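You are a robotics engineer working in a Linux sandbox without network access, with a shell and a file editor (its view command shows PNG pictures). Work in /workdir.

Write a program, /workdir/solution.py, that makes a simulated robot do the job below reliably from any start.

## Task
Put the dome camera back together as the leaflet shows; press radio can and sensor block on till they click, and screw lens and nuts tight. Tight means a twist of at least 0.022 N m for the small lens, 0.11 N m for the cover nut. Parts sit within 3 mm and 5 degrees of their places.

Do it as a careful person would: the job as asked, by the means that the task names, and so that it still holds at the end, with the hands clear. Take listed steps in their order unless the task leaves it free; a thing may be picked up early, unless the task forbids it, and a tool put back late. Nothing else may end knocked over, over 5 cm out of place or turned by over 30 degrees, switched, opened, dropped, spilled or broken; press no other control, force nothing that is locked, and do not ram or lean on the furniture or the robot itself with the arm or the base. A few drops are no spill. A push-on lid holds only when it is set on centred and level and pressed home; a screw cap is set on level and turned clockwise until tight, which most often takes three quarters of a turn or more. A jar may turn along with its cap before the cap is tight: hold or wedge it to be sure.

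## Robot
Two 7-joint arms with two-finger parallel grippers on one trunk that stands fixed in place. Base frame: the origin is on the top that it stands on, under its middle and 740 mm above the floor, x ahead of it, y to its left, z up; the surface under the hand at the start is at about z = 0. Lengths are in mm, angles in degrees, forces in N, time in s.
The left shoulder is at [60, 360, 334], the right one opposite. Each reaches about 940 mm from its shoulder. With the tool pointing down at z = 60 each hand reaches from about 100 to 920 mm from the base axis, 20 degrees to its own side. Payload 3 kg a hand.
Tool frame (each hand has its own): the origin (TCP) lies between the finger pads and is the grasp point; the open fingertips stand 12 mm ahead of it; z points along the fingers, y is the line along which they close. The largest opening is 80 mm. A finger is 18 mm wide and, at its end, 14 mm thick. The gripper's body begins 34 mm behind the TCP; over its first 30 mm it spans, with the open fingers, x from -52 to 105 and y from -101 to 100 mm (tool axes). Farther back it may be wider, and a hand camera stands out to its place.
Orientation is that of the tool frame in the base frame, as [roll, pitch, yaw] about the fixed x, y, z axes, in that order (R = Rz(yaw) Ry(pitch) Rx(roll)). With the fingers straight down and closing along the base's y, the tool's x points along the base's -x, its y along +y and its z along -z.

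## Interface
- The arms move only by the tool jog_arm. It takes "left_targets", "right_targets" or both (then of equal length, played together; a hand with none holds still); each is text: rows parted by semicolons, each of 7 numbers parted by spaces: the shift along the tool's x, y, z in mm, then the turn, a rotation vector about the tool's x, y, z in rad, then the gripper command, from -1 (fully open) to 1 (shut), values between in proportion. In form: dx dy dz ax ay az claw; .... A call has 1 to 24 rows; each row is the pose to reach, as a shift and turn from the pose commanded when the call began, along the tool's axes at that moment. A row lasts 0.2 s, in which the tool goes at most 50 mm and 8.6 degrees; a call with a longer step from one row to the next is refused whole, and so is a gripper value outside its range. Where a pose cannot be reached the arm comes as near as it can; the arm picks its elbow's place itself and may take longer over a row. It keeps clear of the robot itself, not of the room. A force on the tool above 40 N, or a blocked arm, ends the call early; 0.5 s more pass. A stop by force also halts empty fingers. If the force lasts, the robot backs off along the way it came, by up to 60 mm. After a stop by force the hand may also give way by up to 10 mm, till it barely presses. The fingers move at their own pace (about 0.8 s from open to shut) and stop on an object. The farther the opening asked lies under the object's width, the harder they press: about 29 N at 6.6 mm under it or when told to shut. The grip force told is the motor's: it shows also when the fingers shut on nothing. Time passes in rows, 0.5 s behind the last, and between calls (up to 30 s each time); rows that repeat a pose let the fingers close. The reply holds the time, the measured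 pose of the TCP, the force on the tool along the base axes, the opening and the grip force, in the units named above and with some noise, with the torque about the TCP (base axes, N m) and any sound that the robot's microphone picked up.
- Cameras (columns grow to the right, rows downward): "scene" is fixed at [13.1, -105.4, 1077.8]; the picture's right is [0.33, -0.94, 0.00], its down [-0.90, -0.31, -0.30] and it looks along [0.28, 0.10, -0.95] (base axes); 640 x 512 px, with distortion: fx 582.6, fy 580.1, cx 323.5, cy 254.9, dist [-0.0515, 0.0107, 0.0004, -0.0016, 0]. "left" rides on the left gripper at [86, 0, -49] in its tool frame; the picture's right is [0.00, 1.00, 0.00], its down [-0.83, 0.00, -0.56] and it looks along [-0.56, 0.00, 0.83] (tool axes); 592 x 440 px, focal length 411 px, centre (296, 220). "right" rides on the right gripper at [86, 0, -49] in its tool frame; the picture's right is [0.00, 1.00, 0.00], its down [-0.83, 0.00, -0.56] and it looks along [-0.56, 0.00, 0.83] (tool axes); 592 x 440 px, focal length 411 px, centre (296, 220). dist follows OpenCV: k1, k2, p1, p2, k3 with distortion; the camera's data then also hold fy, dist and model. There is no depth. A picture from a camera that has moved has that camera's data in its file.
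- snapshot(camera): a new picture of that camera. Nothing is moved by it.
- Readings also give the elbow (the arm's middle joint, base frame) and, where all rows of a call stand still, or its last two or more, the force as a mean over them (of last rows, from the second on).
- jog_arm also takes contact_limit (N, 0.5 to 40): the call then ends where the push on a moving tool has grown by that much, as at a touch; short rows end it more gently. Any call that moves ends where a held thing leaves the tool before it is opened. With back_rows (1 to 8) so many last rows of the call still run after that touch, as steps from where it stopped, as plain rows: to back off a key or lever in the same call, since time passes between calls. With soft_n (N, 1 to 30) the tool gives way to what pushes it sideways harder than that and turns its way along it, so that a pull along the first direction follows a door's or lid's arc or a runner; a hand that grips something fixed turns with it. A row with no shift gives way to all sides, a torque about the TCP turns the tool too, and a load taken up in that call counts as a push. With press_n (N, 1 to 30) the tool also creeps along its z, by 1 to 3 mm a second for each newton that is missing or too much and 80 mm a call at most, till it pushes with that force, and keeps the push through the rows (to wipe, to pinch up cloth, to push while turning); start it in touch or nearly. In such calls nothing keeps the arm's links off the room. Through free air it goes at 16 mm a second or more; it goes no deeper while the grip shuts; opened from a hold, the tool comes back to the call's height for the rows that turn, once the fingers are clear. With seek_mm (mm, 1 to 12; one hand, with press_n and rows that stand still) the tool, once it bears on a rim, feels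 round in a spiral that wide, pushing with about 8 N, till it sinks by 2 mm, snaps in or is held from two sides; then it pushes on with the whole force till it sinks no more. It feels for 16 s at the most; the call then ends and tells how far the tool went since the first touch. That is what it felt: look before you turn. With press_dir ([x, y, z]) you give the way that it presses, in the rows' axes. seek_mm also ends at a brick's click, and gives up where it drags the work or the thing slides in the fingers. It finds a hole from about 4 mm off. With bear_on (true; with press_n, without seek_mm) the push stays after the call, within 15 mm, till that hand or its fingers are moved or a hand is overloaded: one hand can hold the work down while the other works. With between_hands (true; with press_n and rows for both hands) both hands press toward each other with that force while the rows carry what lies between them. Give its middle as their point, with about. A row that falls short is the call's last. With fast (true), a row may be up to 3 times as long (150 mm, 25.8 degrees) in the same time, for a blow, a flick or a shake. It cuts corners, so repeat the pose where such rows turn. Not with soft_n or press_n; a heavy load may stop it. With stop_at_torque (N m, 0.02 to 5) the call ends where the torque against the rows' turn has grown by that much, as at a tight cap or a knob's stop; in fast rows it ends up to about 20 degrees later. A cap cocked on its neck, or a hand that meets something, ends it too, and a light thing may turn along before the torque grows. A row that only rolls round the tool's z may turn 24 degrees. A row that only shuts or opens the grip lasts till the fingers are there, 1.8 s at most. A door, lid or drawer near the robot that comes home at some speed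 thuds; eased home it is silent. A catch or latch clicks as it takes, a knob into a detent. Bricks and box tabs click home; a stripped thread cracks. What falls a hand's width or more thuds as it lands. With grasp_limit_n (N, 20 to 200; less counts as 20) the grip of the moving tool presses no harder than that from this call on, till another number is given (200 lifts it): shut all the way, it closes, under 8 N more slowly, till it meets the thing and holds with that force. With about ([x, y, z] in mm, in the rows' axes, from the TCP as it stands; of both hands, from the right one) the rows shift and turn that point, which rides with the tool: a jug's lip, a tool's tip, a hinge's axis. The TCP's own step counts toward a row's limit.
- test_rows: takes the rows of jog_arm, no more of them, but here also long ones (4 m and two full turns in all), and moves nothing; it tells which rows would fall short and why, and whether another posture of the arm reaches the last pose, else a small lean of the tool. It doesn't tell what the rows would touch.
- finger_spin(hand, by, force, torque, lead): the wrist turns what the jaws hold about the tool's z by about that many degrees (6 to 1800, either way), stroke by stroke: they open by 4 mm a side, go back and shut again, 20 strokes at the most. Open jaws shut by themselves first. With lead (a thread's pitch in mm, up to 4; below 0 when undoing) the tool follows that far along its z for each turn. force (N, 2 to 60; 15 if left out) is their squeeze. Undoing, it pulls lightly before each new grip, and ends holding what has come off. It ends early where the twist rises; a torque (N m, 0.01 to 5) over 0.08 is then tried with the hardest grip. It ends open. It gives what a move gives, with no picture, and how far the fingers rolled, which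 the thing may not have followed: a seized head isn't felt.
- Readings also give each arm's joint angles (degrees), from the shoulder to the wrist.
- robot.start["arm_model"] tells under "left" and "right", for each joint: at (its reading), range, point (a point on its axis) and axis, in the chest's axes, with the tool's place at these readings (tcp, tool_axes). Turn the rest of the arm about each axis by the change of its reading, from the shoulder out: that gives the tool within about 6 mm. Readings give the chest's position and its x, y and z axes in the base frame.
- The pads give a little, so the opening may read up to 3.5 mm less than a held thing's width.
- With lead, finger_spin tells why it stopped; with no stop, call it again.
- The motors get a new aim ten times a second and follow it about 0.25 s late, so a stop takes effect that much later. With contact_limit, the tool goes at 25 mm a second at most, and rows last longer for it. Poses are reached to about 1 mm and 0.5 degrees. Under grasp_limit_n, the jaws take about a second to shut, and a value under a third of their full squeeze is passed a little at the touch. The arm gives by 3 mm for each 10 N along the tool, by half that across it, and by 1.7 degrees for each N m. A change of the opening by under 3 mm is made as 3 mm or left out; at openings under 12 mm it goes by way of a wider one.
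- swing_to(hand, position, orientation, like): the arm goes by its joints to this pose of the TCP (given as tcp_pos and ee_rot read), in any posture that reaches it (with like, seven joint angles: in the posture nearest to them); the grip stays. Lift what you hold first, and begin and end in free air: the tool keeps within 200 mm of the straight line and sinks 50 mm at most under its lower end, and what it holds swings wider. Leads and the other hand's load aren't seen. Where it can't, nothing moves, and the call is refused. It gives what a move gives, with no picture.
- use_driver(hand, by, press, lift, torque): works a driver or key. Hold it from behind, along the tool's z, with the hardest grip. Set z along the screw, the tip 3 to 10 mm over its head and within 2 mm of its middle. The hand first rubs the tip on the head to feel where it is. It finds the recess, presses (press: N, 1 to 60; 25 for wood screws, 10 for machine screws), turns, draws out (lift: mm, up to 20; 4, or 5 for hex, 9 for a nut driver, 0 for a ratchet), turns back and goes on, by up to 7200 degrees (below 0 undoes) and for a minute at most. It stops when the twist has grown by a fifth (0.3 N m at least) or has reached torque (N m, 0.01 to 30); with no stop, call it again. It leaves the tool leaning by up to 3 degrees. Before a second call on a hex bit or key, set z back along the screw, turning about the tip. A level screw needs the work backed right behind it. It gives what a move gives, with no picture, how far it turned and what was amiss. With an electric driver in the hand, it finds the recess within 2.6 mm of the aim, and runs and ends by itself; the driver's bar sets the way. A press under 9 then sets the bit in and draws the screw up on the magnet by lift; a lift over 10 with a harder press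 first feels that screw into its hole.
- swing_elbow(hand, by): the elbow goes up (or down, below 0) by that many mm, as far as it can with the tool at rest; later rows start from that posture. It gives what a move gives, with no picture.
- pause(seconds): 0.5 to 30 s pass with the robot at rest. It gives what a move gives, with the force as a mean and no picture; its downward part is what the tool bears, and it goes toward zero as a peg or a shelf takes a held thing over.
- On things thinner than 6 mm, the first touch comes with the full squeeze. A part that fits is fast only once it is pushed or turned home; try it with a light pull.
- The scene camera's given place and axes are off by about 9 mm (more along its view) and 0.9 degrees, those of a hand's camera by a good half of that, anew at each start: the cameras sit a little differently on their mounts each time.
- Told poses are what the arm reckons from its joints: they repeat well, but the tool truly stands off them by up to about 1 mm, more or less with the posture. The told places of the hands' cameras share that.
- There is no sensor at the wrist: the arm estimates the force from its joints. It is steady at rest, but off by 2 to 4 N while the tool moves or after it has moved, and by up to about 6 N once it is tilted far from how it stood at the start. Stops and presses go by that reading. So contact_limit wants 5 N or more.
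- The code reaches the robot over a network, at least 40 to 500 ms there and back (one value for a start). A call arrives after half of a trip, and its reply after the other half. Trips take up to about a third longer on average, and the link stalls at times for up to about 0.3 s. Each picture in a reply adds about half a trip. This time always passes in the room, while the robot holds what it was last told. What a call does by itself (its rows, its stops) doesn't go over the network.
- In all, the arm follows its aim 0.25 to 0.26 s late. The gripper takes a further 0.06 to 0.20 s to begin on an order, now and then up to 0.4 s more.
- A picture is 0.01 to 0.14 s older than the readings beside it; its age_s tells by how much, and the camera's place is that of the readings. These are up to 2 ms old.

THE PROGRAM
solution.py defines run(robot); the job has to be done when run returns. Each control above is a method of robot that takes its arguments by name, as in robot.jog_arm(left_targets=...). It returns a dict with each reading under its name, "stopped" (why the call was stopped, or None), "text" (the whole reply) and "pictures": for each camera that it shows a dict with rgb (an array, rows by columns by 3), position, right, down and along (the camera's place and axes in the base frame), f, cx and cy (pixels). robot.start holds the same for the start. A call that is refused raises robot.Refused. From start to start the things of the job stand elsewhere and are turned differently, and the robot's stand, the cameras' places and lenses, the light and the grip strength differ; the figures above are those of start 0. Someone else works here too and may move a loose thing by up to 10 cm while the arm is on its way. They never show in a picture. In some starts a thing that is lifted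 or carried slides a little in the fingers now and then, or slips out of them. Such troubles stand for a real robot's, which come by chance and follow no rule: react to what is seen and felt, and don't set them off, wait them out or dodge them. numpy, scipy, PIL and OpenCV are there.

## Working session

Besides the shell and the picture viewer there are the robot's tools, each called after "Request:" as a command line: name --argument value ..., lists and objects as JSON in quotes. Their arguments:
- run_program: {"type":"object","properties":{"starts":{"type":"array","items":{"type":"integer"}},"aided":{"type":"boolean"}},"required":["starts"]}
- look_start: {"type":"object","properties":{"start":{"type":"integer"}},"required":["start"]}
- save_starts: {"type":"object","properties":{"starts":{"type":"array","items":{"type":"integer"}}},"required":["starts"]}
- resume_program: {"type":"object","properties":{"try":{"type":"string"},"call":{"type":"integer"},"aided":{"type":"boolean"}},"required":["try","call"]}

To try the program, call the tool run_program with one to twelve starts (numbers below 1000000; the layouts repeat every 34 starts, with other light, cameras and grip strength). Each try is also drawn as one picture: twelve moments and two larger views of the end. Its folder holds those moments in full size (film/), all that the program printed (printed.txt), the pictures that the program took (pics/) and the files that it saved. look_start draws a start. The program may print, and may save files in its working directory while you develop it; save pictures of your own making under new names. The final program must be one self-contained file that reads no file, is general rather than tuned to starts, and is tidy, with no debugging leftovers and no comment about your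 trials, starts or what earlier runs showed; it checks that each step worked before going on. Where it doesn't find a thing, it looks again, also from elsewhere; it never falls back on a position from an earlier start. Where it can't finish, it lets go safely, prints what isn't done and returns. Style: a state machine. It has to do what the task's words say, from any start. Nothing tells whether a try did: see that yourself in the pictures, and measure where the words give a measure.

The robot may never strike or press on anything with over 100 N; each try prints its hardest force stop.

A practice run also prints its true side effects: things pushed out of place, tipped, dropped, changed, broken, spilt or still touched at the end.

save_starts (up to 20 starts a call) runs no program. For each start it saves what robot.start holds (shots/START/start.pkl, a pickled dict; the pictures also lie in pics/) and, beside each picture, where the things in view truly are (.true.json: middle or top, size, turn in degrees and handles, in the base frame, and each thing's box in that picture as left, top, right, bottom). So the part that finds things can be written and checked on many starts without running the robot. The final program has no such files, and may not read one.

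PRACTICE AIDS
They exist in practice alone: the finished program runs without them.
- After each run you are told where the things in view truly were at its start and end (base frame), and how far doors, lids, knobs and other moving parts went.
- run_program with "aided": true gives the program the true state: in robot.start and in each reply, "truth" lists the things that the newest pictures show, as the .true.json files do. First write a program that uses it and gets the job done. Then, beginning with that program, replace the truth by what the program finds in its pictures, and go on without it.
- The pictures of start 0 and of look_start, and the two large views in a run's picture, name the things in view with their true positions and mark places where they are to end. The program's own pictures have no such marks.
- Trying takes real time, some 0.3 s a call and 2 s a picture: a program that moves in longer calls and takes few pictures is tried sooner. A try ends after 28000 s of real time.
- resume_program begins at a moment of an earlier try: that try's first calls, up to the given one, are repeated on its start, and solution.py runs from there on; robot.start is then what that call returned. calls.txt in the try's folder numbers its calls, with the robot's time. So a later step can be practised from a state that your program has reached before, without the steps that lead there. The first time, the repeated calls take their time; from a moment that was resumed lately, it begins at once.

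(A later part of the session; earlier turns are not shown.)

```bash
cd /workdir; wc -l src/*.py dev/*.py; cat src/a_geom.py src/b_arm.py
```

```text
    91 src/a_geom.py
   115 src/b_arm.py
   165 src/c_shapes.py
   209 src/d_view.py
   152 src/e_parts.py
   221 src/f_room.py
   120 src/g_drive.py
   262 src/h_plan.py
   368 src/i_job.py
     1 dev/arm0.py
     9 dev/build.py
    16 dev/e1.py
    32 dev/e2.py
    29 dev/e3.py
    20 dev/e4.py
    15 dev/e5.py
    25 dev/e6.py
    21 dev/e7.py
    31 dev/g1.py
    19 dev/g2.py
    14 dev/g3.py
    36 dev/g4.py
    80 dev/g5.py
    11 dev/g6.py
    14 dev/geo.py
    43 dev/lib0.py
    40 dev/lib1.py
    31 dev/lib2.py
    92 dev/lib3.py
    20 dev/lib4.py
    16 dev/mont.py
    83 dev/spy.py
    10 dev/t1.py
    20 dev/t10.py
    11 dev/t11.py
    18 dev/t12.py
    13 dev/t13.py
     8 dev/t14.py
     6 dev/t15.py
    10 dev/t2.py
    14 dev/t3.py
     7 dev/t4.py
    10 dev/t5.py
    16 dev/t6.py
    20 dev/t7.py
    45 dev/t8.py
    11 dev/t9.py
    47 dev/vis.py
  2667 total
import math
from functools import cached_property
from itertools import product

import cv2
import numpy as np
from scipy.spatial.transform import Rotation

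HANDS = ("left", "right")
X, Y, Z = np.eye(3)


# ---------------------------------------------------------------- geometry

def vec(*values):
    return np.array(values, float)


def norm(v):
    return np.linalg.norm(v, axis=-1)


def unit(v):
    return v / np.maximum(norm(v), 1e-9)[..., None]


def dot(a, b):
    return (a * b).sum(-1)


def wrap(angle, period=360.0):
    return (angle + period / 2) % period - period / 2


def turn(axis, degrees):
    return cv2.Rodrigues(np.asarray(axis, float) * math.radians(degrees))[0]


def rotvec(R):
    return Rotation.from_matrix(R).as_rotvec()


class Pose:
    """A rigid placement: position in mm and a rotation matrix."""

    def __init__(self, p=(0, 0, 0), R=None):
        self.p = np.array(p, float)
        self.R = np.eye(3) if R is None else np.array(R, float)

    def __mul__(self, other):
        return Pose(self.p + self.R @ other.p, self.R @ other.R)

    def __call__(self, points):
        return np.asarray(points, float) @ self.R.T + self.p

    def inv(self):
        return Pose(-self.R.T @ self.p, self.R.T)

    def shifted(self, by):
        return Pose(self.p + by, self.R)

    def ahead(self, mm):
        return self.shifted(mm * self.R[:, 2])

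    def nudged(self, step):
        """Shifted by step[:3] and turned about its own origin by step[3:] (rad), in the parent's axes."""
        return Pose(self.p + step[:3], cv2.Rodrigues(np.array(step[3:6], float))[0] @ self.R)

    def angle_to(self, other):
        return math.degrees(norm(rotvec(self.R.T @ other.R)))

    @property
    def yaw(self):
        return math.degrees(math.atan2(self.R[1, 0] - self.R[0, 1], self.R[0, 0] + self.R[1, 1]))

    @property
    def tilt(self):
        return math.degrees(math.acos(np.clip(self.R[2, 2], -1, 1)))


def flat(x, y, z, yaw=0.0):
    return Pose((x, y, z), turn(Z, yaw))


def pointing_down(yaw=0.0, pitch=0.0):
    """Tool axes with the fingers down; the hand's camera faces along yaw, and pitch lifts it."""
    return turn(Z, yaw) @ turn(Y, pitch) @ np.diag([-1.0, 1.0, -1.0])


def grid(xs, ys, zs):
    return np.stack(np.meshgrid(xs, ys, zs, indexing="ij"), -1).reshape(-1, 3).astype(float)


# ---------------------------------------------------------------- arm model

UPPER_ARM, FOREARM, ELBOW_STEP, WRIST_STEP, HAND_LENGTH = 316.0, 384.0, 82.5, 88.0, 207.0
FINGERTIP = 12.0

# Balls (x, y, z, radius) that cover the gripper's body and the wrist, in tool axes.
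HAND_BALLS = np.vstack([
    np.c_[grid([-9, 9], np.linspace(-89, 89, 12), [-47]), np.full(24, 13.5)],
    np.c_[grid([0], np.linspace(-78, 78, 7), [-76]), np.full(7, 26.0)],
    np.c_[grid([-42], [-10, 10], [-52, -72]), np.full(4, 13.0)],
    np.c_[grid([0], [-68, 68], [-130]), np.full(2, 30.0)],
    [[88, 0, -52, 20], [72, 0, -72, 14], [50, 0, -88, 14], [0, 0, -138, 47], [0, 0, -192, 48], [0, 0, -242, 48]]])


def finger_balls(gap):
    """Balls that cover both fingers at this opening, in tool axes."""
    rows = [(4, 8.5, 3.6), (10, 8.5, 3.6), (4, 2, 4), (11, 2, 4), (5, -6, 5), (13, -6, 5),
            (6, -16, 6), (16, -16, 6), (7, -27, 7), (19, -27, 7)]
    return np.array([(x * (9.5 - r), side * (gap / 2 + y), z, r)
                     for y, z, r in rows for x in (-1, 0, 1) for side in (-1, 1)])


def signed_angle(axis, a, b):
    return np.degrees(np.arctan2(dot(np.cross(a, b), axis), dot(a, b)))


class Arm:
    """Forward and closed-form inverse kinematics of one arm, and the balls that cover it."""

    def __init__(self, model, chest):
        self.at = np.array(model["at"], float)
        self.range = np.array(model["range"], float)
        self.points = chest(model["point"])
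        self.axes = unit(np.array(model["axis"]) @ chest.R.T)
        self.tool = chest * Pose(model["tcp"], Rotation.from_matrix(np.array(model["tool_axes"]).T).as_matrix())
        self.shoulder = self.points[0]
        self.side = float(np.sign(self.axes[0, 2]))
        self.zero = self.at - self._angles(list(self.axes), self.tool.R[:, 0])

    @staticmethod
    def _angles(axes, tool_x):
        chain = [X, *axes, tool_x]
        return np.stack([signed_angle(chain[i + 1], chain[i], chain[i + 2]) for i in range(7)], -1)

    def frames(self, q):
        """Joint points, joint axes, TCP and tool axes for each row of joint angles."""
        change = np.radians(np.atleast_2d(q) - self.at)
        R, t = np.tile(np.eye(3), (len(change), 1, 1)), np.zeros((len(change), 3))
        points, axes = [], []
        for i in range(7):
            points.append(R @ self.points[i] + t)
            axes.append(R @ self.axes[i])
            R = R @ Rotation.from_rotvec(change[:, i, None] * self.axes[i]).as_matrix()
            t = points[-1] - R @ self.points[i]
        return np.stack(points, 1), np.stack(axes, 1), R @ self.tool.p + t, R @ self.tool.R

    def pose(self, q):
        _, _, p, R = self.frames(q)
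        return Pose(p[0], R[0])

    def postures(self, pose, margin=4.0):
        """Joint angles that reach the pose, spread over the arm's redundancy."""
        along = pose.R[:, 2]
        hub = pose.p - HAND_LENGTH * along
        first = unit(np.cross(along, np.cross(hub - self.shoulder, along)))
        swivel = np.radians(np.r_[0.01, 3:360:6.0])[:, None]
        out = np.cos(swivel) * first + np.sin(swivel) * np.cross(along, first)
        out = np.vstack([out, out])
        branch = np.repeat([1.0, -1.0], len(swivel))
        reach = hub - WRIST_STEP * out - self.shoulder
        span, w, wrist_axis = norm(reach), unit(reach), np.cross(out, along)
        a, b = math.hypot(UPPER_ARM, ELBOW_STEP), math.hypot(FOREARM, ELBOW_STEP)
        with np.errstate(invalid="ignore", divide="ignore"):
            alpha = np.arccos((a * a + span ** 2 - b * b) / (2 * a * span)) + math.atan(ELBOW_STEP / UPPER_ARM)
            beta = np.arccos((b * b + span ** 2 - a * a) / (2 * b * span)) + math.atan(ELBOW_STEP / FOREARM)
            lean = dot(w, wrist_axis)
            e1 = unit(wrist_axis - lean[:, None] * w)
            c = -lean / np.tan(beta) / np.sqrt(1 - lean ** 2)
            m = c[:, None] * e1 + (branch * np.sqrt(1 - c * c))[:, None] * np.cross(w, e1)
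        upper = np.cos(alpha)[:, None] * w - np.sin(alpha)[:, None] * m
        fore = np.cos(beta)[:, None] * w + np.sin(beta)[:, None] * m
        found = []
        for flip in (1, -1):
            axes = [self.side * Z, flip * unit(np.cross(Z, upper)), self.side * upper, np.cross(w, m),
                    self.side * fore, wrist_axis, self.side * along]
            middle = self.range.mean(1)
            found.append(middle + wrap(self._angles(axes, pose.R[:, 0]) + self.zero - middle))
        q = np.vstack(found)
        q = q[np.isfinite(q).all(1)]
        return q[self.slack(q) >= margin]

    def slack(self, q):
        """Degrees left to the nearest joint stop."""
        return np.minimum(q - self.range[:, 0], self.range[:, 1] - q).min(-1)

    def balls(self, q, carried=HAND_BALLS):
        """Centres and radii of balls over the trunk end, the forearm and what rides on the tool."""
        P, W, tcp, R = self.frames(q)
        shoulder, elbow, wrist = P[:, 0], P[:, 3], P[:, 4]
        upper, fore, aside = self.side * W[:, 2], self.side * W[:, 4], self.side * W[:, 5]
        bar = unit(np.cross(fore, np.cross(aside, fore)))
        links = [(shoulder - drop * Z, r) for drop, r in ((320, 80), (280, 72), (240, 66), (200, 62), (160, 60), (120, 60), (70, 60))]
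        links += [(shoulder + s * W[:, 1], 58) for s in (-62, 0, 62)]
        links += [(shoulder + s * upper, 58) for s in (70, 130, 190, 250)]
        links += [(elbow + s * W[:, 3], 55) for s in (-56, 0, 56)]
        links += [(wrist - s * fore + t * bar, r) for s, t, r in
                  ((300, 0, 57), (235, 0, 56), (180, 45, 44), (130, 75, 36), (75, 85, 34), (0, 75, 50), (0, 0, 52))]
        centres = np.concatenate([np.stack([c for c, _ in links], 1),
                                  tcp[:, None] + carried[:, :3] @ R.transpose(0, 2, 1)], 1)
        return centres, np.r_[[r for _, r in links], carried[:, 3]]


TRUNK_END, FOREARM_END = slice(0, 12), slice(19, None)
```

```bash
cd /workdir; cat src/i_job.py
```

```text
# ---------------------------------------------------------------- calibrating the hands' cameras

# Views of the dome base as (yaw, pitch, distance, offset of the aim).
CALIBRATION_VIEWS = ((-45, 34, 230, (0, 0)), (-45, 0, 215, (20, 20)), (45, 10, 215, (-20, 20)),
                     (-135, 10, 215, (20, -20)), (135, 15, 215, (-20, -20)), (-90, 50, 225, (0, 0)))


def find_base(view):
    """(likeness, pose) of the dome base's rim, which stands near the middle of the mat."""
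    mat = np.argwhere(cv2.blur(view.colours["mat"], (15, 15)) > 0.9)[:, ::-1]
    middle = np.median(view.on_level(mat, MAT_TOP), 0) if len(mat) else np.zeros(3)
    spots = view.on_level(hue_peaks(BASE, view)[:12], MAT_TOP)
    found = [sought(BASE_RIM, view, Pose(spot), 45) for spot in (middle, *spots)]
    return max(found, key=lambda pair: pair[0] - max(0.0, norm(pair[1].p - middle) - 120) / 500)


def calibrated(views, base):
    """(mount, pose of the base, support) that make all views of the dome base agree."""
    seen = []
    for view in views:
        depths = [base.shifted(depth * view.camera.R[:, 2]) for depth in range(-18, 19, 2)]
        _, pose = max((sought(BASE_RIM, view, pose, 48) for pose in depths), key=lambda pair: pair[0])
        if not seen:
            base = Pose(base.p, spun_to_keys(BASE, view, pose).R)
        seen.append(Fit(BASE.shape, [view], Pose(pose.p, base.R), (5, 5, 8, 0, 0, 2), (4, 3, 2, 2)).pose.p)
    rows = np.vstack([*(np.c_[-view.tool.R, np.eye(3)] for view in views), vec(0, 0, 0, 0, 0, 3)])
    shift, place = np.linalg.lstsq(rows, np.r_[np.ravel(seen), 3 * MAT_TOP], rcond=None)[0].reshape(2, 3)
    mount, base = GIVEN_MOUNT.shifted(shift), Pose(place, base.R)

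    def placed(x, view):
        return base.nudged(np.r_[x[6:9], 0, 0, x[9]]), view.tool * mount.nudged(x[:6])

    x, support, _ = fit_edges(BASE.shape, views, placed, (5, 5, 5, 0.01, 0.01, 0.01, 5, 5, 0.3, 0.02), (5, 4, 3, 2, 2))
    return mount.nudged(x[:6]), placed(x, views[0])[0], support


# ---------------------------------------------------------------- the job

# Where the hands look for parts, about the dome base: at first, and when one is missing.
SURVEY_SPOTS = ((110, 330), (-160, 290), (-170, 90), (110, 110), (110, -110), (-170, -90), (-160, -290), (110, -330))
SEARCH_SPOTS = [(x, y) for x in (-30, -250, 170) for y in (-430, -210, 0, 210, 430)]
TOUCH, CLICK_FORCE = 6.0, 28.0
SEATED = 1.3
TWISTS = {LENS: 0.035, NUT: 0.16}
MOST_SETBACKS = 9


class Job:
    """A state machine: each state is a method that returns the next one, or raises a Setback."""

    def __init__(self, robot):
        self.body, self.room = Body(robot), Room()
        self.pilot = Pilot(self.body, self.room)
        self.grasps = Grasps(self.pilot)
        self.steps, self.setbacks = list(STEPS), 0
        self.uncalibrated = list(self.body.hands)
        self.thing = self.plan = self.views = None
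        self.doubted = []

    def run(self):
        state = self.wake
        while state:
            try:
                state = state()
            except Setback as setback:
                print(f"Setback: {setback}")
                self.setbacks += 1
                state = self.recover if self.setbacks < MOST_SETBACKS else self.finish

    @property
    def step(self):
        return self.steps[0]

    @property
    def hand(self):
        return self.plan.hand

    @property
    def host(self):
        return next(thing for thing in self.room.fitted if thing.kind is self.step.host)

    @property
    def goal(self):
        return self.host.pose * self.step.place

    def around(self, *without):
        return [thing.body for thing in self.room.fitted if thing not in without]

    def look_at(self, target, distance, hands=None, **directions):
        """(hand, view) of the target from above, or None where no hand can take one."""
        found = self.pilot.viewpoint(hands or self.body.hands, target, distance, **directions)
        if not found:
            return None
        self.pilot.travel(*found)
        return found[0], found[0].look()

    # Getting to know the scene

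    def wake(self):
        for hand in self.body.hands:
            self.pilot.swing(hand, ASIDE)
        return self.locate

    def locate(self):
        view = self.body.overview()
        view.cast = colour_cast([view])
        likeness, pose = find_base(view)
        if likeness < 0.2:
            raise Setback("the dome base is not in sight")
        self.room.board, self.room.fitted = pose, [Thing(BASE, pose)]
        return self.calibrate

    def calibrate(self):
        hand, base = self.uncalibrated[0], self.room.fitted[0]
        mirror = np.sign(hand.arm.shoulder[1])
        looks = [self.look_at(base.pose.p + (*aim, 17), distance, [hand], yaws=[mirror * yaw + change for change in (0, 20, -20)],
                              pitches=[pitch, pitch - 12]) for yaw, pitch, distance, aim in CALIBRATION_VIEWS]
        views = [view for _, view in filter(None, looks)]
        if len(views) < 4:
            raise Setback(f"the {hand.name} camera cannot view the dome base")
        hand.cast = colour_cast(views)
        for view in views:
            view.cast = hand.cast
        mount, pose, support = calibrated(views, base.pose)
        if support < 0.5:
            raise Setback(f"the {hand.name} camera's views of the dome base disagree")
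        if len(self.uncalibrated) == len(HANDS):
            base.pose = flat(*pose.p[:2], MAT_TOP, pose.yaw)
            self.room.board = Pose(base.pose.p)
        hand.mount, hand.offset = mount, base.pose.p - pose.p
        self.uncalibrated.remove(hand)
        return self.calibrate if self.uncalibrated else self.survey

    def scan(self, target, distance=330, **directions):
        """Takes a view of the target and adds the parts in it to the known loose ones."""
        look = self.look_at(target, distance, **directions)
        if look:
            wanted = [step.kind for step in self.steps]
            things = spot_things(look[1], dict.fromkeys(wanted), self.room)
            for thing in things:
                thing.score -= 0.25 * sum(kind is thing.kind and norm(spot - thing.middle[:2]) < 12 for kind, spot in self.doubted)
            self.room.loose = sifted(self.room.loose + things, wanted)

    def survey(self):
        for x, y in SURVEY_SPOTS:
            self.scan(self.room.board((x, y, 0)))
        return self.choose

    def candidates(self):
        return sorted((thing for thing in self.room.loose if thing.kind is self.step.kind), key=lambda thing: -thing.score)

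    def search(self):
        """Looks for the missing part, first where it was last."""
        spots = self.room.board([(x, y, 0) for x, y in (*SURVEY_SPOTS, *SEARCH_SPOTS)])
        if self.thing:
            last = self.thing.middle * (1, 1, 0)
            spots = [last, *sorted(spots, key=lambda spot: norm(spot - last))]
        for spot in spots:
            self.scan(spot, yaws=[yaw + 45 * self.setbacks for yaw in range(0, 360, 30)])
            if self.candidates():
                return self.choose
        raise Setback(f"the {self.step.kind.name} is not in sight")

    # Taking a part

    def choose(self):
        if not self.steps:
            return self.finish
        if not self.candidates():
            return self.search
        self.thing = self.candidates()[0]
        return self.inspect

    def recognised(self, thing):
        """Takes this for the part's pose if it is convincing; else the part counts as missing."""
        self.room.loose = [other for other in self.room.loose if other is not self.thing]
        if thing.score < CONVINCING or thing.kind is not self.step.kind:
            self.doubted.append((self.step.kind, self.thing.middle[:2]))
            return False
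        self.thing = thing
        self.room.loose.append(thing)
        return True

    def inspect(self):
        kind, spot = self.step.kind, self.thing.middle
        look = self.look_at(spot, 165 + 1.1 * kind.radius, pitches=(22, 34, 10, 48, 0, -12))
        look = look or self.look_at(spot, 280)
        if not look:
            raise Setback(f"no hand can look at the {kind.name}")
        hand, view = look
        self.views = [view]
        thing = identify(kind, self.views, spot, self.room, 14, self.around())
        if thing.score > 0.7 * CONVINCING and (thing.pose.tilt > 0.1 or thing.score < 0.8):
            yaw = Pose(R=view.tool.R @ pointing_down()).yaw
            look = self.look_at(thing.middle, 165 + 1.1 * kind.radius, [hand], pitches=(0, 10, -12, 22),
                                yaws=[yaw + change for change in (60, -60, 90, -90, 35, -35, 130, -130)])
            self.views += [look[1]] if look else []
            thing = identify(kind, self.views, thing.middle, self.room, 6, self.around())
        if not self.recognised(thing):
            return self.choose
        self.plan = self.grasps.plan(thing, self.goal, self.body.hands)
        if not self.plan:
            raise Setback(f"no grasp fits the {kind.name}")
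        return self.approach

    def approach(self):
        """Looks once more from right above the grasp."""
        self.pilot.travel(self.hand, self.plan.pick.q)
        self.views = [self.views[0], self.hand.look()]
        things = refined(self.step.kind, self.views, self.thing.pose, self.room, self.around())
        thing = max(things, key=lambda thing: credit(thing, self.room))
        if thing.pose.tilt < 0.1:
            thing = slid(thing.kind, self.views[-1:], thing.pose, self.around())
        if not self.recognised(Thing(thing.kind, thing.pose, rated(thing.kind, self.views[-1:], thing.pose, self.around()).score)):
            return self.choose
        plan = self.grasps.plan(self.thing, self.goal, [self.hand])
        if not plan:
            raise Setback(f"no grasp fits the {thing.kind.name}")
        self.plan = plan
        return self.pick

    def pick(self):
        hand, plan, station = self.hand, self.plan, self.plan.pick
        if np.abs(hand.q - station.q).max() > 10:
            self.pilot.travel(hand, station.q)
        else:
            hand.go(station.hover)
        hand.opening = min(FULL_GAP, plan.width + PICK_PLAY)
        hand.go(station.pose.shifted(26 * station.up), stride=15)
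        hand.go(station.pose.shifted(6 * station.up), stride=5, contact_limit=TOUCH)
        hand.go(station.pose, stride=3, contact_limit=TOUCH)
        self.body.call("pause", seconds=0.5)
        held = hand.pose.inv() * self.thing.pose
        hand.grip(0)
        if not plan.width - (5 if plan.direct else 14) < hand.gap < plan.width + (2 if plan.direct else 6):
            raise Setback(f"the fingers did not close on the {self.thing.kind.name}")
        squared = (station.pose.inv() * flat(*self.thing.pose.p, self.thing.pose.yaw)).R if plan.direct else held.R
        hand.held = Thing(self.thing.kind, Pose(held.p * (1, not plan.direct, 1), squared))
        self.room.loose.remove(self.thing)
        hand.go(hand.pose.shifted(10 * station.up), stride=4)
        self.pilot.rise(hand, station.up)
        return self.carry

    def check_hold(self):
        if self.hand.gap < min(self.hand.held.kind.section[:2]) - 6:
            raise Setback(f"the {self.hand.held.kind.name} has left the fingers")

    def carry(self):
        self.check_hold()
        self.pilot.travel(self.hand, self.plan.put.q)
        self.check_hold()
        return self.align if self.plan.direct else self.set_down

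    def let_go(self, hand, play, up=Z):
        self.thing = Thing(hand.held.kind, hand.pose * hand.held.pose)
        hand.held = None
        hand.grip(hand.gap + play)
        hand.go(hand.pose.shifted(12 * up), stride=5)
        self.pilot.rise(hand, up)
        hand.grip(FULL_GAP)

    def set_down(self):
        hand, station = self.hand, self.plan.put
        hand.go(station.pose.shifted(14 * station.up), stride=20)
        hand.move(station.pose.shifted(-3 * Z), stride=4, contact_limit=5)
        self.let_go(hand, PICK_PLAY + 4, station.up)
        self.room.loose.append(self.thing)
        return self.inspect

    # Fitting a part

    def sight_host(self, view, hand):
        others = self.around(self.host) + ([(hand.held.kind.shape, view.tool * hand.held.pose)] if hand.held else [])
        fit = Fit(self.host.kind.shape, [view], self.host.pose, (1, 1, 0.05, 0, 0, 0.5), (6, 4, 3, 2), others)
        if fit.support > 0.3 and fit.count > 20:
            self.host.pose = fit.pose

    def sight_held(self, view, hand):
        held = hand.held
        fit = Fit(held.kind.shape, [view], view.tool * held.pose, (0.04, 0.2, 1, 0, 0.05, 0.5), (7, 5, 3, 2), axes=view.tool.R)
        if fit.support > 0.25:
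            held.pose = view.tool.inv() * fit.pose

    def seat(self):
        """The tool pose that has the held part in its place, turned as near as may be to how it is held now."""
        held, goal = self.hand.held, self.goal
        spin = (goal.inv() * self.hand.pose * held.pose).yaw
        spin -= wrap(spin, held.kind.symmetry) if held.kind.symmetry else 0
        return goal * flat(0, 0, 0, spin) * held.pose.inv()

    def align(self):
        hand = self.hand
        hand.go(self.seat().shifted((self.step.entry + 9) * Z), stride=20)
        view = hand.look()
        self.sight_held(view, hand)
        self.sight_host(view, hand)
        for lift in (5, 2):
            hand.go(self.seat().shifted((self.step.entry + lift) * Z), stride=5)
            self.body.call("pause", seconds=0.5)
        return self.insert

    def height(self, seat):
        return self.hand.pose.p[2] - seat.p[2]

    def insert(self):
        hand, seat = self.hand, self.seat()
        hand.move(seat.shifted(-2 * Z), stride=4, contact_limit=TOUCH)
        if self.step.fixing:
            return self.click if self.step.fixing == "click" else self.screw
        for _ in range(3):
            if self.height(seat) < SEATED:
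                return self.release
            hand.jog([Pose()] * 2, press_n=8, seek_mm=3)
            hand.move(Pose((*hand.pose.p[:2], seat.p[2] - 2), seat.R), stride=4, contact_limit=TOUCH)
        raise Setback(f"the {self.step.kind.name} does not go into its place")

    def click(self):
        hand, seat = self.hand, self.seat()
        if self.height(seat) > self.step.entry - 1.5:
            hand.jog([Pose()] * 2, press_n=8, seek_mm=3)
        hand.jog([Pose()] * 10, press_n=CLICK_FORCE)
        hand.jog([Pose()] * 5, press_n=3)
        if self.height(seat) > SEATED:
            raise Setback(f"the {self.step.kind.name} did not click home")
        return self.release

    def screw(self):
        hand = self.hand
        self.body.call("finger_spin", hand=hand.name, by=1440, force=20, torque=TWISTS[self.step.kind], lead=1.0)
        return self.release

    def release(self):
        self.let_go(self.hand, RELEASE_PLAY)
        return self.verify

    def verify(self):
        view, kind = self.hand.look(), self.step.kind
        place = self.goal * flat(0, 0, 0, (self.goal.inv() * self.thing.pose).yaw)
        thing = slid(kind, [view], place, self.around())
        self.room.fitted.append(thing)
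        print(f"Fitted: {kind.name}")
        self.steps.pop(0)
        self.setbacks, self.thing = 0, None
        return self.choose

    # Trouble and the end

    def recover(self):
        for hand in self.body.hands:
            if hand.held:
                return self.finish
            hand.grip(max(hand.opening, hand.gap + PICK_PLAY))
            self.pilot.rise(hand)
            hand.grip(FULL_GAP)
        if self.uncalibrated:
            return self.wake
        return self.choose

    def finish(self):
        for step in self.steps:
            print(f"Not done: {step.kind.name}")
        return None


def run(robot):
    Job(robot).run()
```

```bash
cd /workdir; cat src/c_shapes.py src/d_view.py
```

```text
# ---------------------------------------------------------------- shapes

# An edge point is a row: position, direction, tone (1 if brighter on its left seen from above, -1 if darker, else 0).

def circle(x, y, z, r, step, tone=0):
    angles = np.linspace(0, 2 * np.pi, max(12, 4 * round(1.5 * r / step)), endpoint=False)
    c, s, zero = np.cos(angles), np.sin(angles), np.zeros_like(angles)
    return np.stack([x + r * c, y + r * s, zero + z, -s, c, zero, zero + tone], 1)


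def line(a, b, step, tone=0):
    a, b = np.array(a, float), np.array(b, float)
    count = max(1, round(norm(b - a) / step) - 1)
    rows = np.tile([*a, *unit(b - a), tone], (count, 1))
    rows[:, :3] += np.arange(1, count + 1)[:, None] * (b - a) / (count + 1)
    return rows


def slab_span(start, rate, low, high):
    """The stretch of each ray start + t * rate that lies between low and high."""
    rate = np.where(np.abs(rate) < 1e-9, 1e-9, rate)
    a, b = (low - start) / rate, (high - start) / rate
    return np.minimum(a, b), np.maximum(a, b)


class Piece:
    """An upright extrusion. rims names the edges that show; top and wall name the colours of its faces.

    A shape is a list of pieces. A piece of no height is a mark on a face, and a clear one hides nothing.
    """

    def __init__(self, z0, z1, rims="top foot side", tone=0, top=None, wall=None, clear=False):
        self.z0, self.z1, self.rims, self.tone = z0, z1, rims.split(), tone
        self.top, self.wall, self.solid = top, wall, z1 > z0
        self.opaque = self.solid and not clear

    def levels(self):
        return [(z, up) for z, up, name in ((self.z1, 1, "top"), (self.z0, -1, "foot")) if name in self.rims]

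    def distance(self, points):
        across = self.distance_across(points[..., :2])
        along = np.maximum(self.z0 - points[..., 2], points[..., 2] - self.z1)
        return np.hypot(np.maximum(across, 0), np.maximum(along, 0)) + np.minimum(np.maximum(across, along), 0)

    def skin(self, step):
        """Points over the piece's outer wall."""
        heights = np.linspace(self.z0, self.z1, 2 + int((self.z1 - self.z0) / step))
        return np.vstack([self.loop(1.0, z, step) for z in heights])

    def patches(self, step):
        """(colour, points) pairs on the faces."""
        top = [self.loop(share, self.z1 + 0.1, step) for share in (0.35, 0.65)]
        wall = [self.loop(1.02, self.z0 + share * (self.z1 - self.z0), step) for share in (0.35, 0.65)]
        return [(colour, np.vstack(points)) for colour, points in ((self.top, top), (self.wall, wall)) if colour]


class Round(Piece):
    """A cylinder, hollow if it has a bore."""

    def __init__(self, r, z0, z1, bore=0.0, at=(0, 0), **options):
        super().__init__(z0, z1, **options)
        self.r, self.bore, self.at = r, bore, np.array(at, float)

    def loop(self, share, z, step):
        return circle(*self.at, z, self.bore + share * (self.r - self.bore), step)[:, :3]

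    def distance_across(self, points):
        radius = norm(points - self.at)
        return np.maximum(radius - self.r, self.bore - radius) if self.bore else radius - self.r

    def edges(self, eye, step):
        rows = [circle(*self.at, z, r, step, self.tone * up * out)
                for z, up in self.levels() for r, out in ((self.r, 1), (self.bore, -1)) if r]
        away = eye[:2] - self.at
        if "side" in self.rims and norm(away) > 1.02 * self.r:
            for sign in (-1, 1):
                angle = math.atan2(away[1], away[0]) + sign * math.acos(self.r / norm(away))
                x, y = self.at + self.r * vec(math.cos(angle), math.sin(angle))
                rows.append(line((x, y, self.z0), (x, y, self.z1), step))
        return rows

    def _span(self, start, ray, r):
        p, d = start[:, :2] - self.at, ray[:, :2]
        a, b = dot(d, d) + 1e-12, dot(p, d)
        root = np.sqrt(np.maximum(b * b - a * (dot(p, p) - r * r), 0))
        return (-b - root) / a, (-b + root) / a

    def hides(self, start, ray):
        near, far = slab_span(start[:, 2], ray[:, 2], self.z0 + 0.05, self.z1 - 0.05)
        enter, leave = self._span(start, ray, self.r - 0.05)
        near, far = np.maximum(np.maximum(near, enter), 0), np.minimum(far, leave)
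        inside = np.maximum(far - near, 0)
        if self.bore:
            enter, leave = self._span(start, ray, self.bore + 0.05)
            inside -= np.maximum(np.minimum(far, leave) - np.maximum(near, enter), 0)
        return inside > 0.01


class Prism(Piece):
    """A prism over a convex outline (counter-clockwise)."""

    def __init__(self, outline, z0, z1, **options):
        super().__init__(z0, z1, **options)
        self.outline = np.array(outline, float)
        self.sides = list(zip(self.outline, np.roll(self.outline, -1, 0)))
        self.normals = unit(np.array([(b[1] - a[1], a[0] - b[0]) for a, b in self.sides]))
        self.offsets = dot(self.outline, self.normals)

    def loop(self, share, z, step):
        middle = self.outline.mean(0)
        rim = np.vstack([np.linspace(a, b, 1 + int(share * norm(b - a) / step), endpoint=False) for a, b in self.sides])
        return np.c_[middle + share * (rim - middle), np.full(len(rim), z)]

    def distance_across(self, points):
        beyond = points @ self.normals.T - self.offsets
        farthest = beyond.max(-1)
        return np.where(farthest > 0, norm(np.maximum(beyond, 0)), farthest) if len(self.sides) == 4 else farthest

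    def edges(self, eye, step):
        rows = [line((*a, z), (*b, z), step, self.tone * up) for z, up in self.levels() for a, b in self.sides]
        if "side" in self.rims:
            rows += [line((*a, self.z0), (*a, self.z1), step) for a in self.outline]
        return rows

    def hides(self, start, ray):
        near, far = slab_span(start[:, 2], ray[:, 2], self.z0 + 0.05, self.z1 - 0.05)
        enter, leave = slab_span(start[:, :2] @ self.normals.T, ray[:, :2] @ self.normals.T, -1e4, self.offsets - 0.05)
        return np.minimum(far, leave.min(1)) - np.maximum(np.maximum(near, enter.max(1)), 0) > 0.01


def box(length, width, z0, z1, at=(0, 0), **options):
    corners = [(at[0] + i * length / 2, at[1] + j * width / 2) for i, j in ((1, 1), (-1, 1), (-1, -1), (1, -1))]
    return Prism(corners, z0, z1, **options)


def ring_mark(r, z, **options):
    return Round(r, z, z, rims="top", **options)


def box_mark(length, width, z, **options):
    return box(length, width, z, z, rims="top", **options)


def hidden_by(shape, points, eye):
    rays = unit(eye - points)
    hidden = np.zeros(len(points), bool)
    for piece in shape:
        if piece.opaque:
            hidden |= piece.hides(points, rays)
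    return hidden


def distance_to(shape, points):
    return np.min([piece.distance(points) for piece in shape if piece.solid], 0)


def skin_of(shape, step):
    return np.vstack([piece.skin(step) for piece in shape if piece.solid])


def finger_shape(gap):
    return [box(19, depth, z0, z1, at=(0, side * (gap / 2 + inner + depth / 2)))
            for side in (-1, 1) for inner, depth, z0, z1 in ((0, 15, -8, 12.5), (6, 22, -34, -8))]


# ---------------------------------------------------------------- pictures and edge fitting

# Hues as (log red/green, log blue/green) under white light.
HUES = {"mat": [(-0.31, -0.19), (-0.2, -0.26), (-0.45, -0.24)], "table": [(0.23, -0.32), (0.33, -0.5)],
        "grey": [(0, 0), (0.05, -0.06), (0, 0.12)], "blue": [(-0.45, 0.75), (-0.25, 0.45)],
        "orange": [(0.68, -1.1), (0.55, -0.8), (0.8, -1.6)], "brass": [(0.25, -1.1), (0.15, -0.8), (0.3, -1.6)],
        "red": [(0.9, 0.0), (0.5, -0.03)], "teal": [(-0.9, 0.0), (-0.6, -0.03)], "green": [(-0.75, -0.55), (-0.5, -0.5)],
        "violet": [(0.18, 0.56)]}
EDGE_BINS = 16


class View:
    """One picture of a hand's camera with the poses that belong to it."""

    def __init__(self, picture, tool, mount, gap, cast=(0, 0)):
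        self.image = picture["rgb"].astype(np.float32)
        self.soft = cv2.GaussianBlur(self.image, (0, 0), 0.7)
        self.f, self.centre = float(picture["f"]), vec(picture["cx"], picture["cy"])
        self.tool, self.camera, self.fingers, self.cast = tool, tool * mount, finger_shape(gap), cast

    @cached_property
    def chroma(self):
        level = np.log(cv2.GaussianBlur(self.image, (0, 0), 1.1) + 4)
        return level[..., ::2] - level[..., 1:2]

    @cached_property
    def colours(self):
        """For each colour's name, how far each pixel is of that colour."""
        u, v = (self.chroma[..., i] - np.float32(self.cast[i]) for i in range(2))
        far = {name: np.min([np.hypot(u - a, v - b) for a, b in hues], 0) for name, hues in HUES.items()}
        nearest = np.min(list(far.values()), 0)
        maps = {name: np.clip(1 - (value - nearest) / 0.08, 0, 1) for name, value in far.items()}
        ground = np.float32(np.maximum(maps["mat"], maps["table"]) == 1) + 1e-3
        level = np.log(self.soft.mean(2) + 4)
        level -= cv2.blur(level * ground, (141, 141)) / cv2.blur(ground, (141, 141))
        maps["dark"] = np.maximum(maps["grey"] * np.clip(1 - 4 * level, 0, 1), np.clip(-2.0 - 4 * level, 0, 1))
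        maps["light"] = maps["grey"] * np.clip(1 + 4 * level, 0, 1)
        maps["hole"] = np.maximum(np.maximum(maps["mat"], maps["table"]), maps["dark"])
        return maps

    @cached_property
    def edge_maps(self):
        """For each direction, how clear an edge near each pixel is that runs across it: unsigned, rising, falling."""
        scale = 1 / (8 * (cv2.blur(self.soft.mean(2), (7, 7)) + 25))[..., None]
        gx, gy = cv2.Sobel(self.soft, -1, 1, 0) * scale, cv2.Sobel(self.soft, -1, 0, 1) * scale
        xx, xy, yy, bright_x, bright_y = dot(gx, gx), dot(gx, gy), dot(gy, gy), gx.sum(2), gy.sum(2)
        maps = []
        for angle in np.arange(EDGE_BINS // 2) * 2 * math.pi / EDGE_BINS:
            c, s = math.cos(angle), math.sin(angle)
            across = np.abs(c * c * xx + 2 * c * s * xy + s * s * yy)
            clear = edge_weight(np.sqrt(across) - 1.2 * np.sqrt(np.abs(xx + yy - across)))
            rising = c * bright_x + s * bright_y > 0
            maps.append([cv2.GaussianBlur(m, (0, 0), 0.7) for m in (clear, clear * rising, clear * ~rising)])
        return maps

    def pixels(self, in_camera):
        return in_camera[..., :2] / np.maximum(in_camera[..., 2:], 1.0) * self.f + self.centre

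    def project(self, points):
        return self.pixels(self.camera.inv()(points))

    def on_level(self, pixels, z):
        """Where the rays through these pixels meet the level z."""
        pixels = np.asarray(pixels, float)
        rays = np.concatenate([(pixels - self.centre) / self.f, np.ones((*pixels.shape[:-1], 1))], -1) @ self.camera.R.T
        return self.camera.p + rays * ((z - self.camera.p[2]) / np.minimum(rays[..., 2:], -1e-3))

    def sample(self, pixels, image=None):
        spots = pixels.reshape(-1, 2).astype(np.float32)
        padded = np.zeros((-(-max(len(spots), 1) // 1024) * 1024, 2), np.float32)
        padded[:len(spots)] = spots
        values = cv2.remap(self.soft if image is None else image, padded.reshape(-1, 1024, 2), None,
                           cv2.INTER_LINEAR, borderMode=cv2.BORDER_REPLICATE)
        return values.reshape(len(padded), -1)[:len(spots)].reshape(*pixels.shape[:-1], -1)

    def shows(self, points, others=(), border=4):
        """Which points lie in the picture and are not behind the fingers or the other (shape, pose) pairs."""
        local = self.camera.inv()(points)
        pixels, size = self.pixels(local), self.image.shape[1::-1]
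        seen = (local[:, 2] > 20) & (pixels > border).all(1) & (pixels < vec(*size) - 1 - border).all(1)
        for shape, pose in ((self.fingers, self.tool), *others):
            back = pose.inv()
            seen &= ~hidden_by(shape, back(points), back(self.camera.p))
        return seen

    def outline(self, shape, pose, others=(), spacing=4.0):
        """Visible edge points of a shape with their directions, in the shape's own axes."""
        eye = pose.inv()(self.camera.p)
        step = spacing * norm(eye) / self.f
        rows = np.vstack([row for piece in shape for row in piece.edges(eye, step)])
        return rows[self.shows(pose(rows[:, :3]), others) & ~hidden_by(shape, rows[:, :3], eye)]

    def patches(self, shape, pose, others=()):
        """(colour, pixel) for visible points on the shape's coloured faces."""
        eye = pose.inv()(self.camera.p)
        found = []
        for colour, points in [pair for piece in shape for pair in piece.patches(7 * norm(eye) / self.f)]:
            seen = self.shows(pose(points), others) & ~hidden_by(shape, points, eye)
            found += [(colour, pixel) for pixel in self.project(pose(points[seen]))]
        return found

    def sweep(self, samples, reach):
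        """Mean of (map, pixel) samples for each shift of the pixels by up to reach."""
        total, (height, width) = np.zeros((2 * reach + 1,) * 2, np.float32), self.image.shape[:2]
        for image, (u, v) in samples:
            u, v = round(u) - reach, round(v) - reach
            patch = image[max(v, 0):min(v + len(total), height), max(u, 0):min(u + len(total), width)]
            total[max(-v, 0):max(-v, 0) + patch.shape[0], max(-u, 0):max(-u, 0) + patch.shape[1]] += patch
        return total / max(len(samples), 1)

    def likeness(self, shape, pose, reach, others=()):
        """How well edges and colours agree with the shape, for each shift of it in the picture by up to reach."""
        rows = self.outline(shape, pose, others, spacing=5.0)
        spots, _, across = self.edge_frames(rows, self.camera.inv() * pose)
        bins = np.round(np.arctan2(across[:, 1], across[:, 0]) * EDGE_BINS / (2 * np.pi)).astype(int) % EDGE_BINS
        tones = (rows[:, 6] * np.where(bins < EDGE_BINS // 2, 1, -1)).astype(int)
        edges = [(self.edge_maps[b % (EDGE_BINS // 2)][t], spot) for b, t, spot in zip(bins, tones, spots.tolist())]
        colours = [(self.colours[colour], pixel.tolist()) for colour, pixel in self.patches(shape, pose, others)]
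        return self.sweep(edges, reach) * (0.15 + 0.85 * self.sweep(colours, reach)) * min(1.0, len(rows) / 12)

    def search(self, shape, pose, reach, others=()):
        """The best likeness within reach pixels, and the pose slid level to there."""
        likeness = self.likeness(shape, pose, reach, others)
        row, column = np.unravel_index(likeness.argmax(), likeness.shape)
        spot = self.on_level(self.project(pose.p) + (column - reach, row - reach), pose.p[2])
        return float(likeness.max()), Pose(spot, pose.R)

    def edge_frames(self, rows, in_camera):
        """Pixels of edge points, and unit vectors along and across the edges."""
        spots = self.pixels(in_camera(rows[:, :3]))
        along = unit(self.pixels(in_camera(rows[:, :3] + 0.05 * rows[:, 3:6])) - spots)
        return spots, along, along[:, ::-1] * (1, -1)

    def match(self, spots, along, across, tone, reach):
        """Offset across each edge to the best step in colour, and that step's contrast."""
        offsets = np.arange(-reach - 1, reach + 1.01, 0.5)
        strip = (spots[:, None, None] + offsets[:, None, None] * across[:, None, None]
                 + vec(-1.3, 0, 1.3)[:, None] * along[:, None, None])
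        profile = self.sample(strip).mean(2)
        change = profile[:, 2:] - profile[:, :-2]
        slope = norm(change) * (change.sum(-1) * tone[:, None] >= 0) / (profile.mean((1, 2))[:, None] + 25)
        before, middle, after = slope[:, :-2], slope[:, 1:-1], slope[:, 2:]
        offsets = offsets[2:-2]
        merit = np.sqrt(middle) * ((middle >= before) & (middle >= after)) * np.exp(-(offsets / reach) ** 2)
        rows, best = np.arange(len(spots)), merit.argmax(1)
        a, b, c = before[rows, best], middle[rows, best], after[rows, best]
        shift = np.clip(0.5 * (a - c) / np.minimum(a - 2 * b + c, -1e-9), -0.5, 0.5)
        return offsets[best] + 0.5 * shift, b * (merit[rows, best] > 0)


def edge_weight(contrast):
    return np.clip((contrast - 0.02) / 0.08, 0, 1)


def fit_edges(shape, views, placed, spread, reaches, others=()):
    """Parameters x that lay the shape's edges on the pictures; placed(x, view) gives (shape pose, camera pose).

    Also returns the share of the edge points that found a clear edge close by, and their number.
    """
    x, support, count = np.zeros(len(spread)), 0.0, 0
    prior = np.diag(1 / np.asarray(spread, float) ** 2)

    def in_camera(values, view):
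        pose, camera = placed(values, view)
        return camera.inv() * pose

    for reach in reaches:
        slopes, offsets, weights = [], [], []
        for view in views:
            pose, view.camera = placed(x, view)
            rows = view.outline(shape, pose, others)
            if len(rows) < 6:
                continue
            spots, along, across = view.edge_frames(rows, in_camera(x, view))
            offset, contrast = view.match(spots, along, across, rows[:, 6], reach)
            moved = [view.pixels(in_camera(x + step, view)(rows[:, :3])) for step in 1e-4 * np.eye(len(x))]
            slopes.append(dot(np.array(moved) - spots, across).T / 1e-4)
            offsets.append(offset)
            weights.append(edge_weight(contrast))
        if not slopes:
            return x, 0.0, 0
        J, offset, weight = np.vstack(slopes), np.concatenate(offsets), np.concatenate(weights)
        step = np.zeros_like(x)
        for scale in (reach, reach / 2, reach / 3, reach / 4):
            trust = weight / (1 + ((offset - J @ step) / scale) ** 2) ** 2
            step = np.linalg.solve((J.T * trust) @ J + prior, (J.T * trust) @ offset - prior @ x)
        x = x + step
        support, count = float(np.mean(weight * (np.abs(offset - J @ step) < 1.0))), len(offset)
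    return x, support, count


class Fit:
    """A shape's pose as fitted to pictures, moving only within spread (3 shifts in mm, 3 turns in degrees)."""

    def __init__(self, shape, views, guess, spread, reaches=(5, 3, 2), others=(), axes=None):
        axes = np.eye(3) if axes is None else axes
        spread = np.array(spread, float) * np.repeat([1, math.pi / 180], 3)
        free = spread > 0

        def pose_at(x):
            step = np.zeros(6)
            step[free] = x
            return guess.nudged(np.r_[axes @ step[:3], axes @ step[3:]])

        x, self.support, self.count = fit_edges(shape, views, lambda x, view: (pose_at(x), view.camera),
                                                spread[free], reaches, others)
        self.pose = pose_at(x)
```

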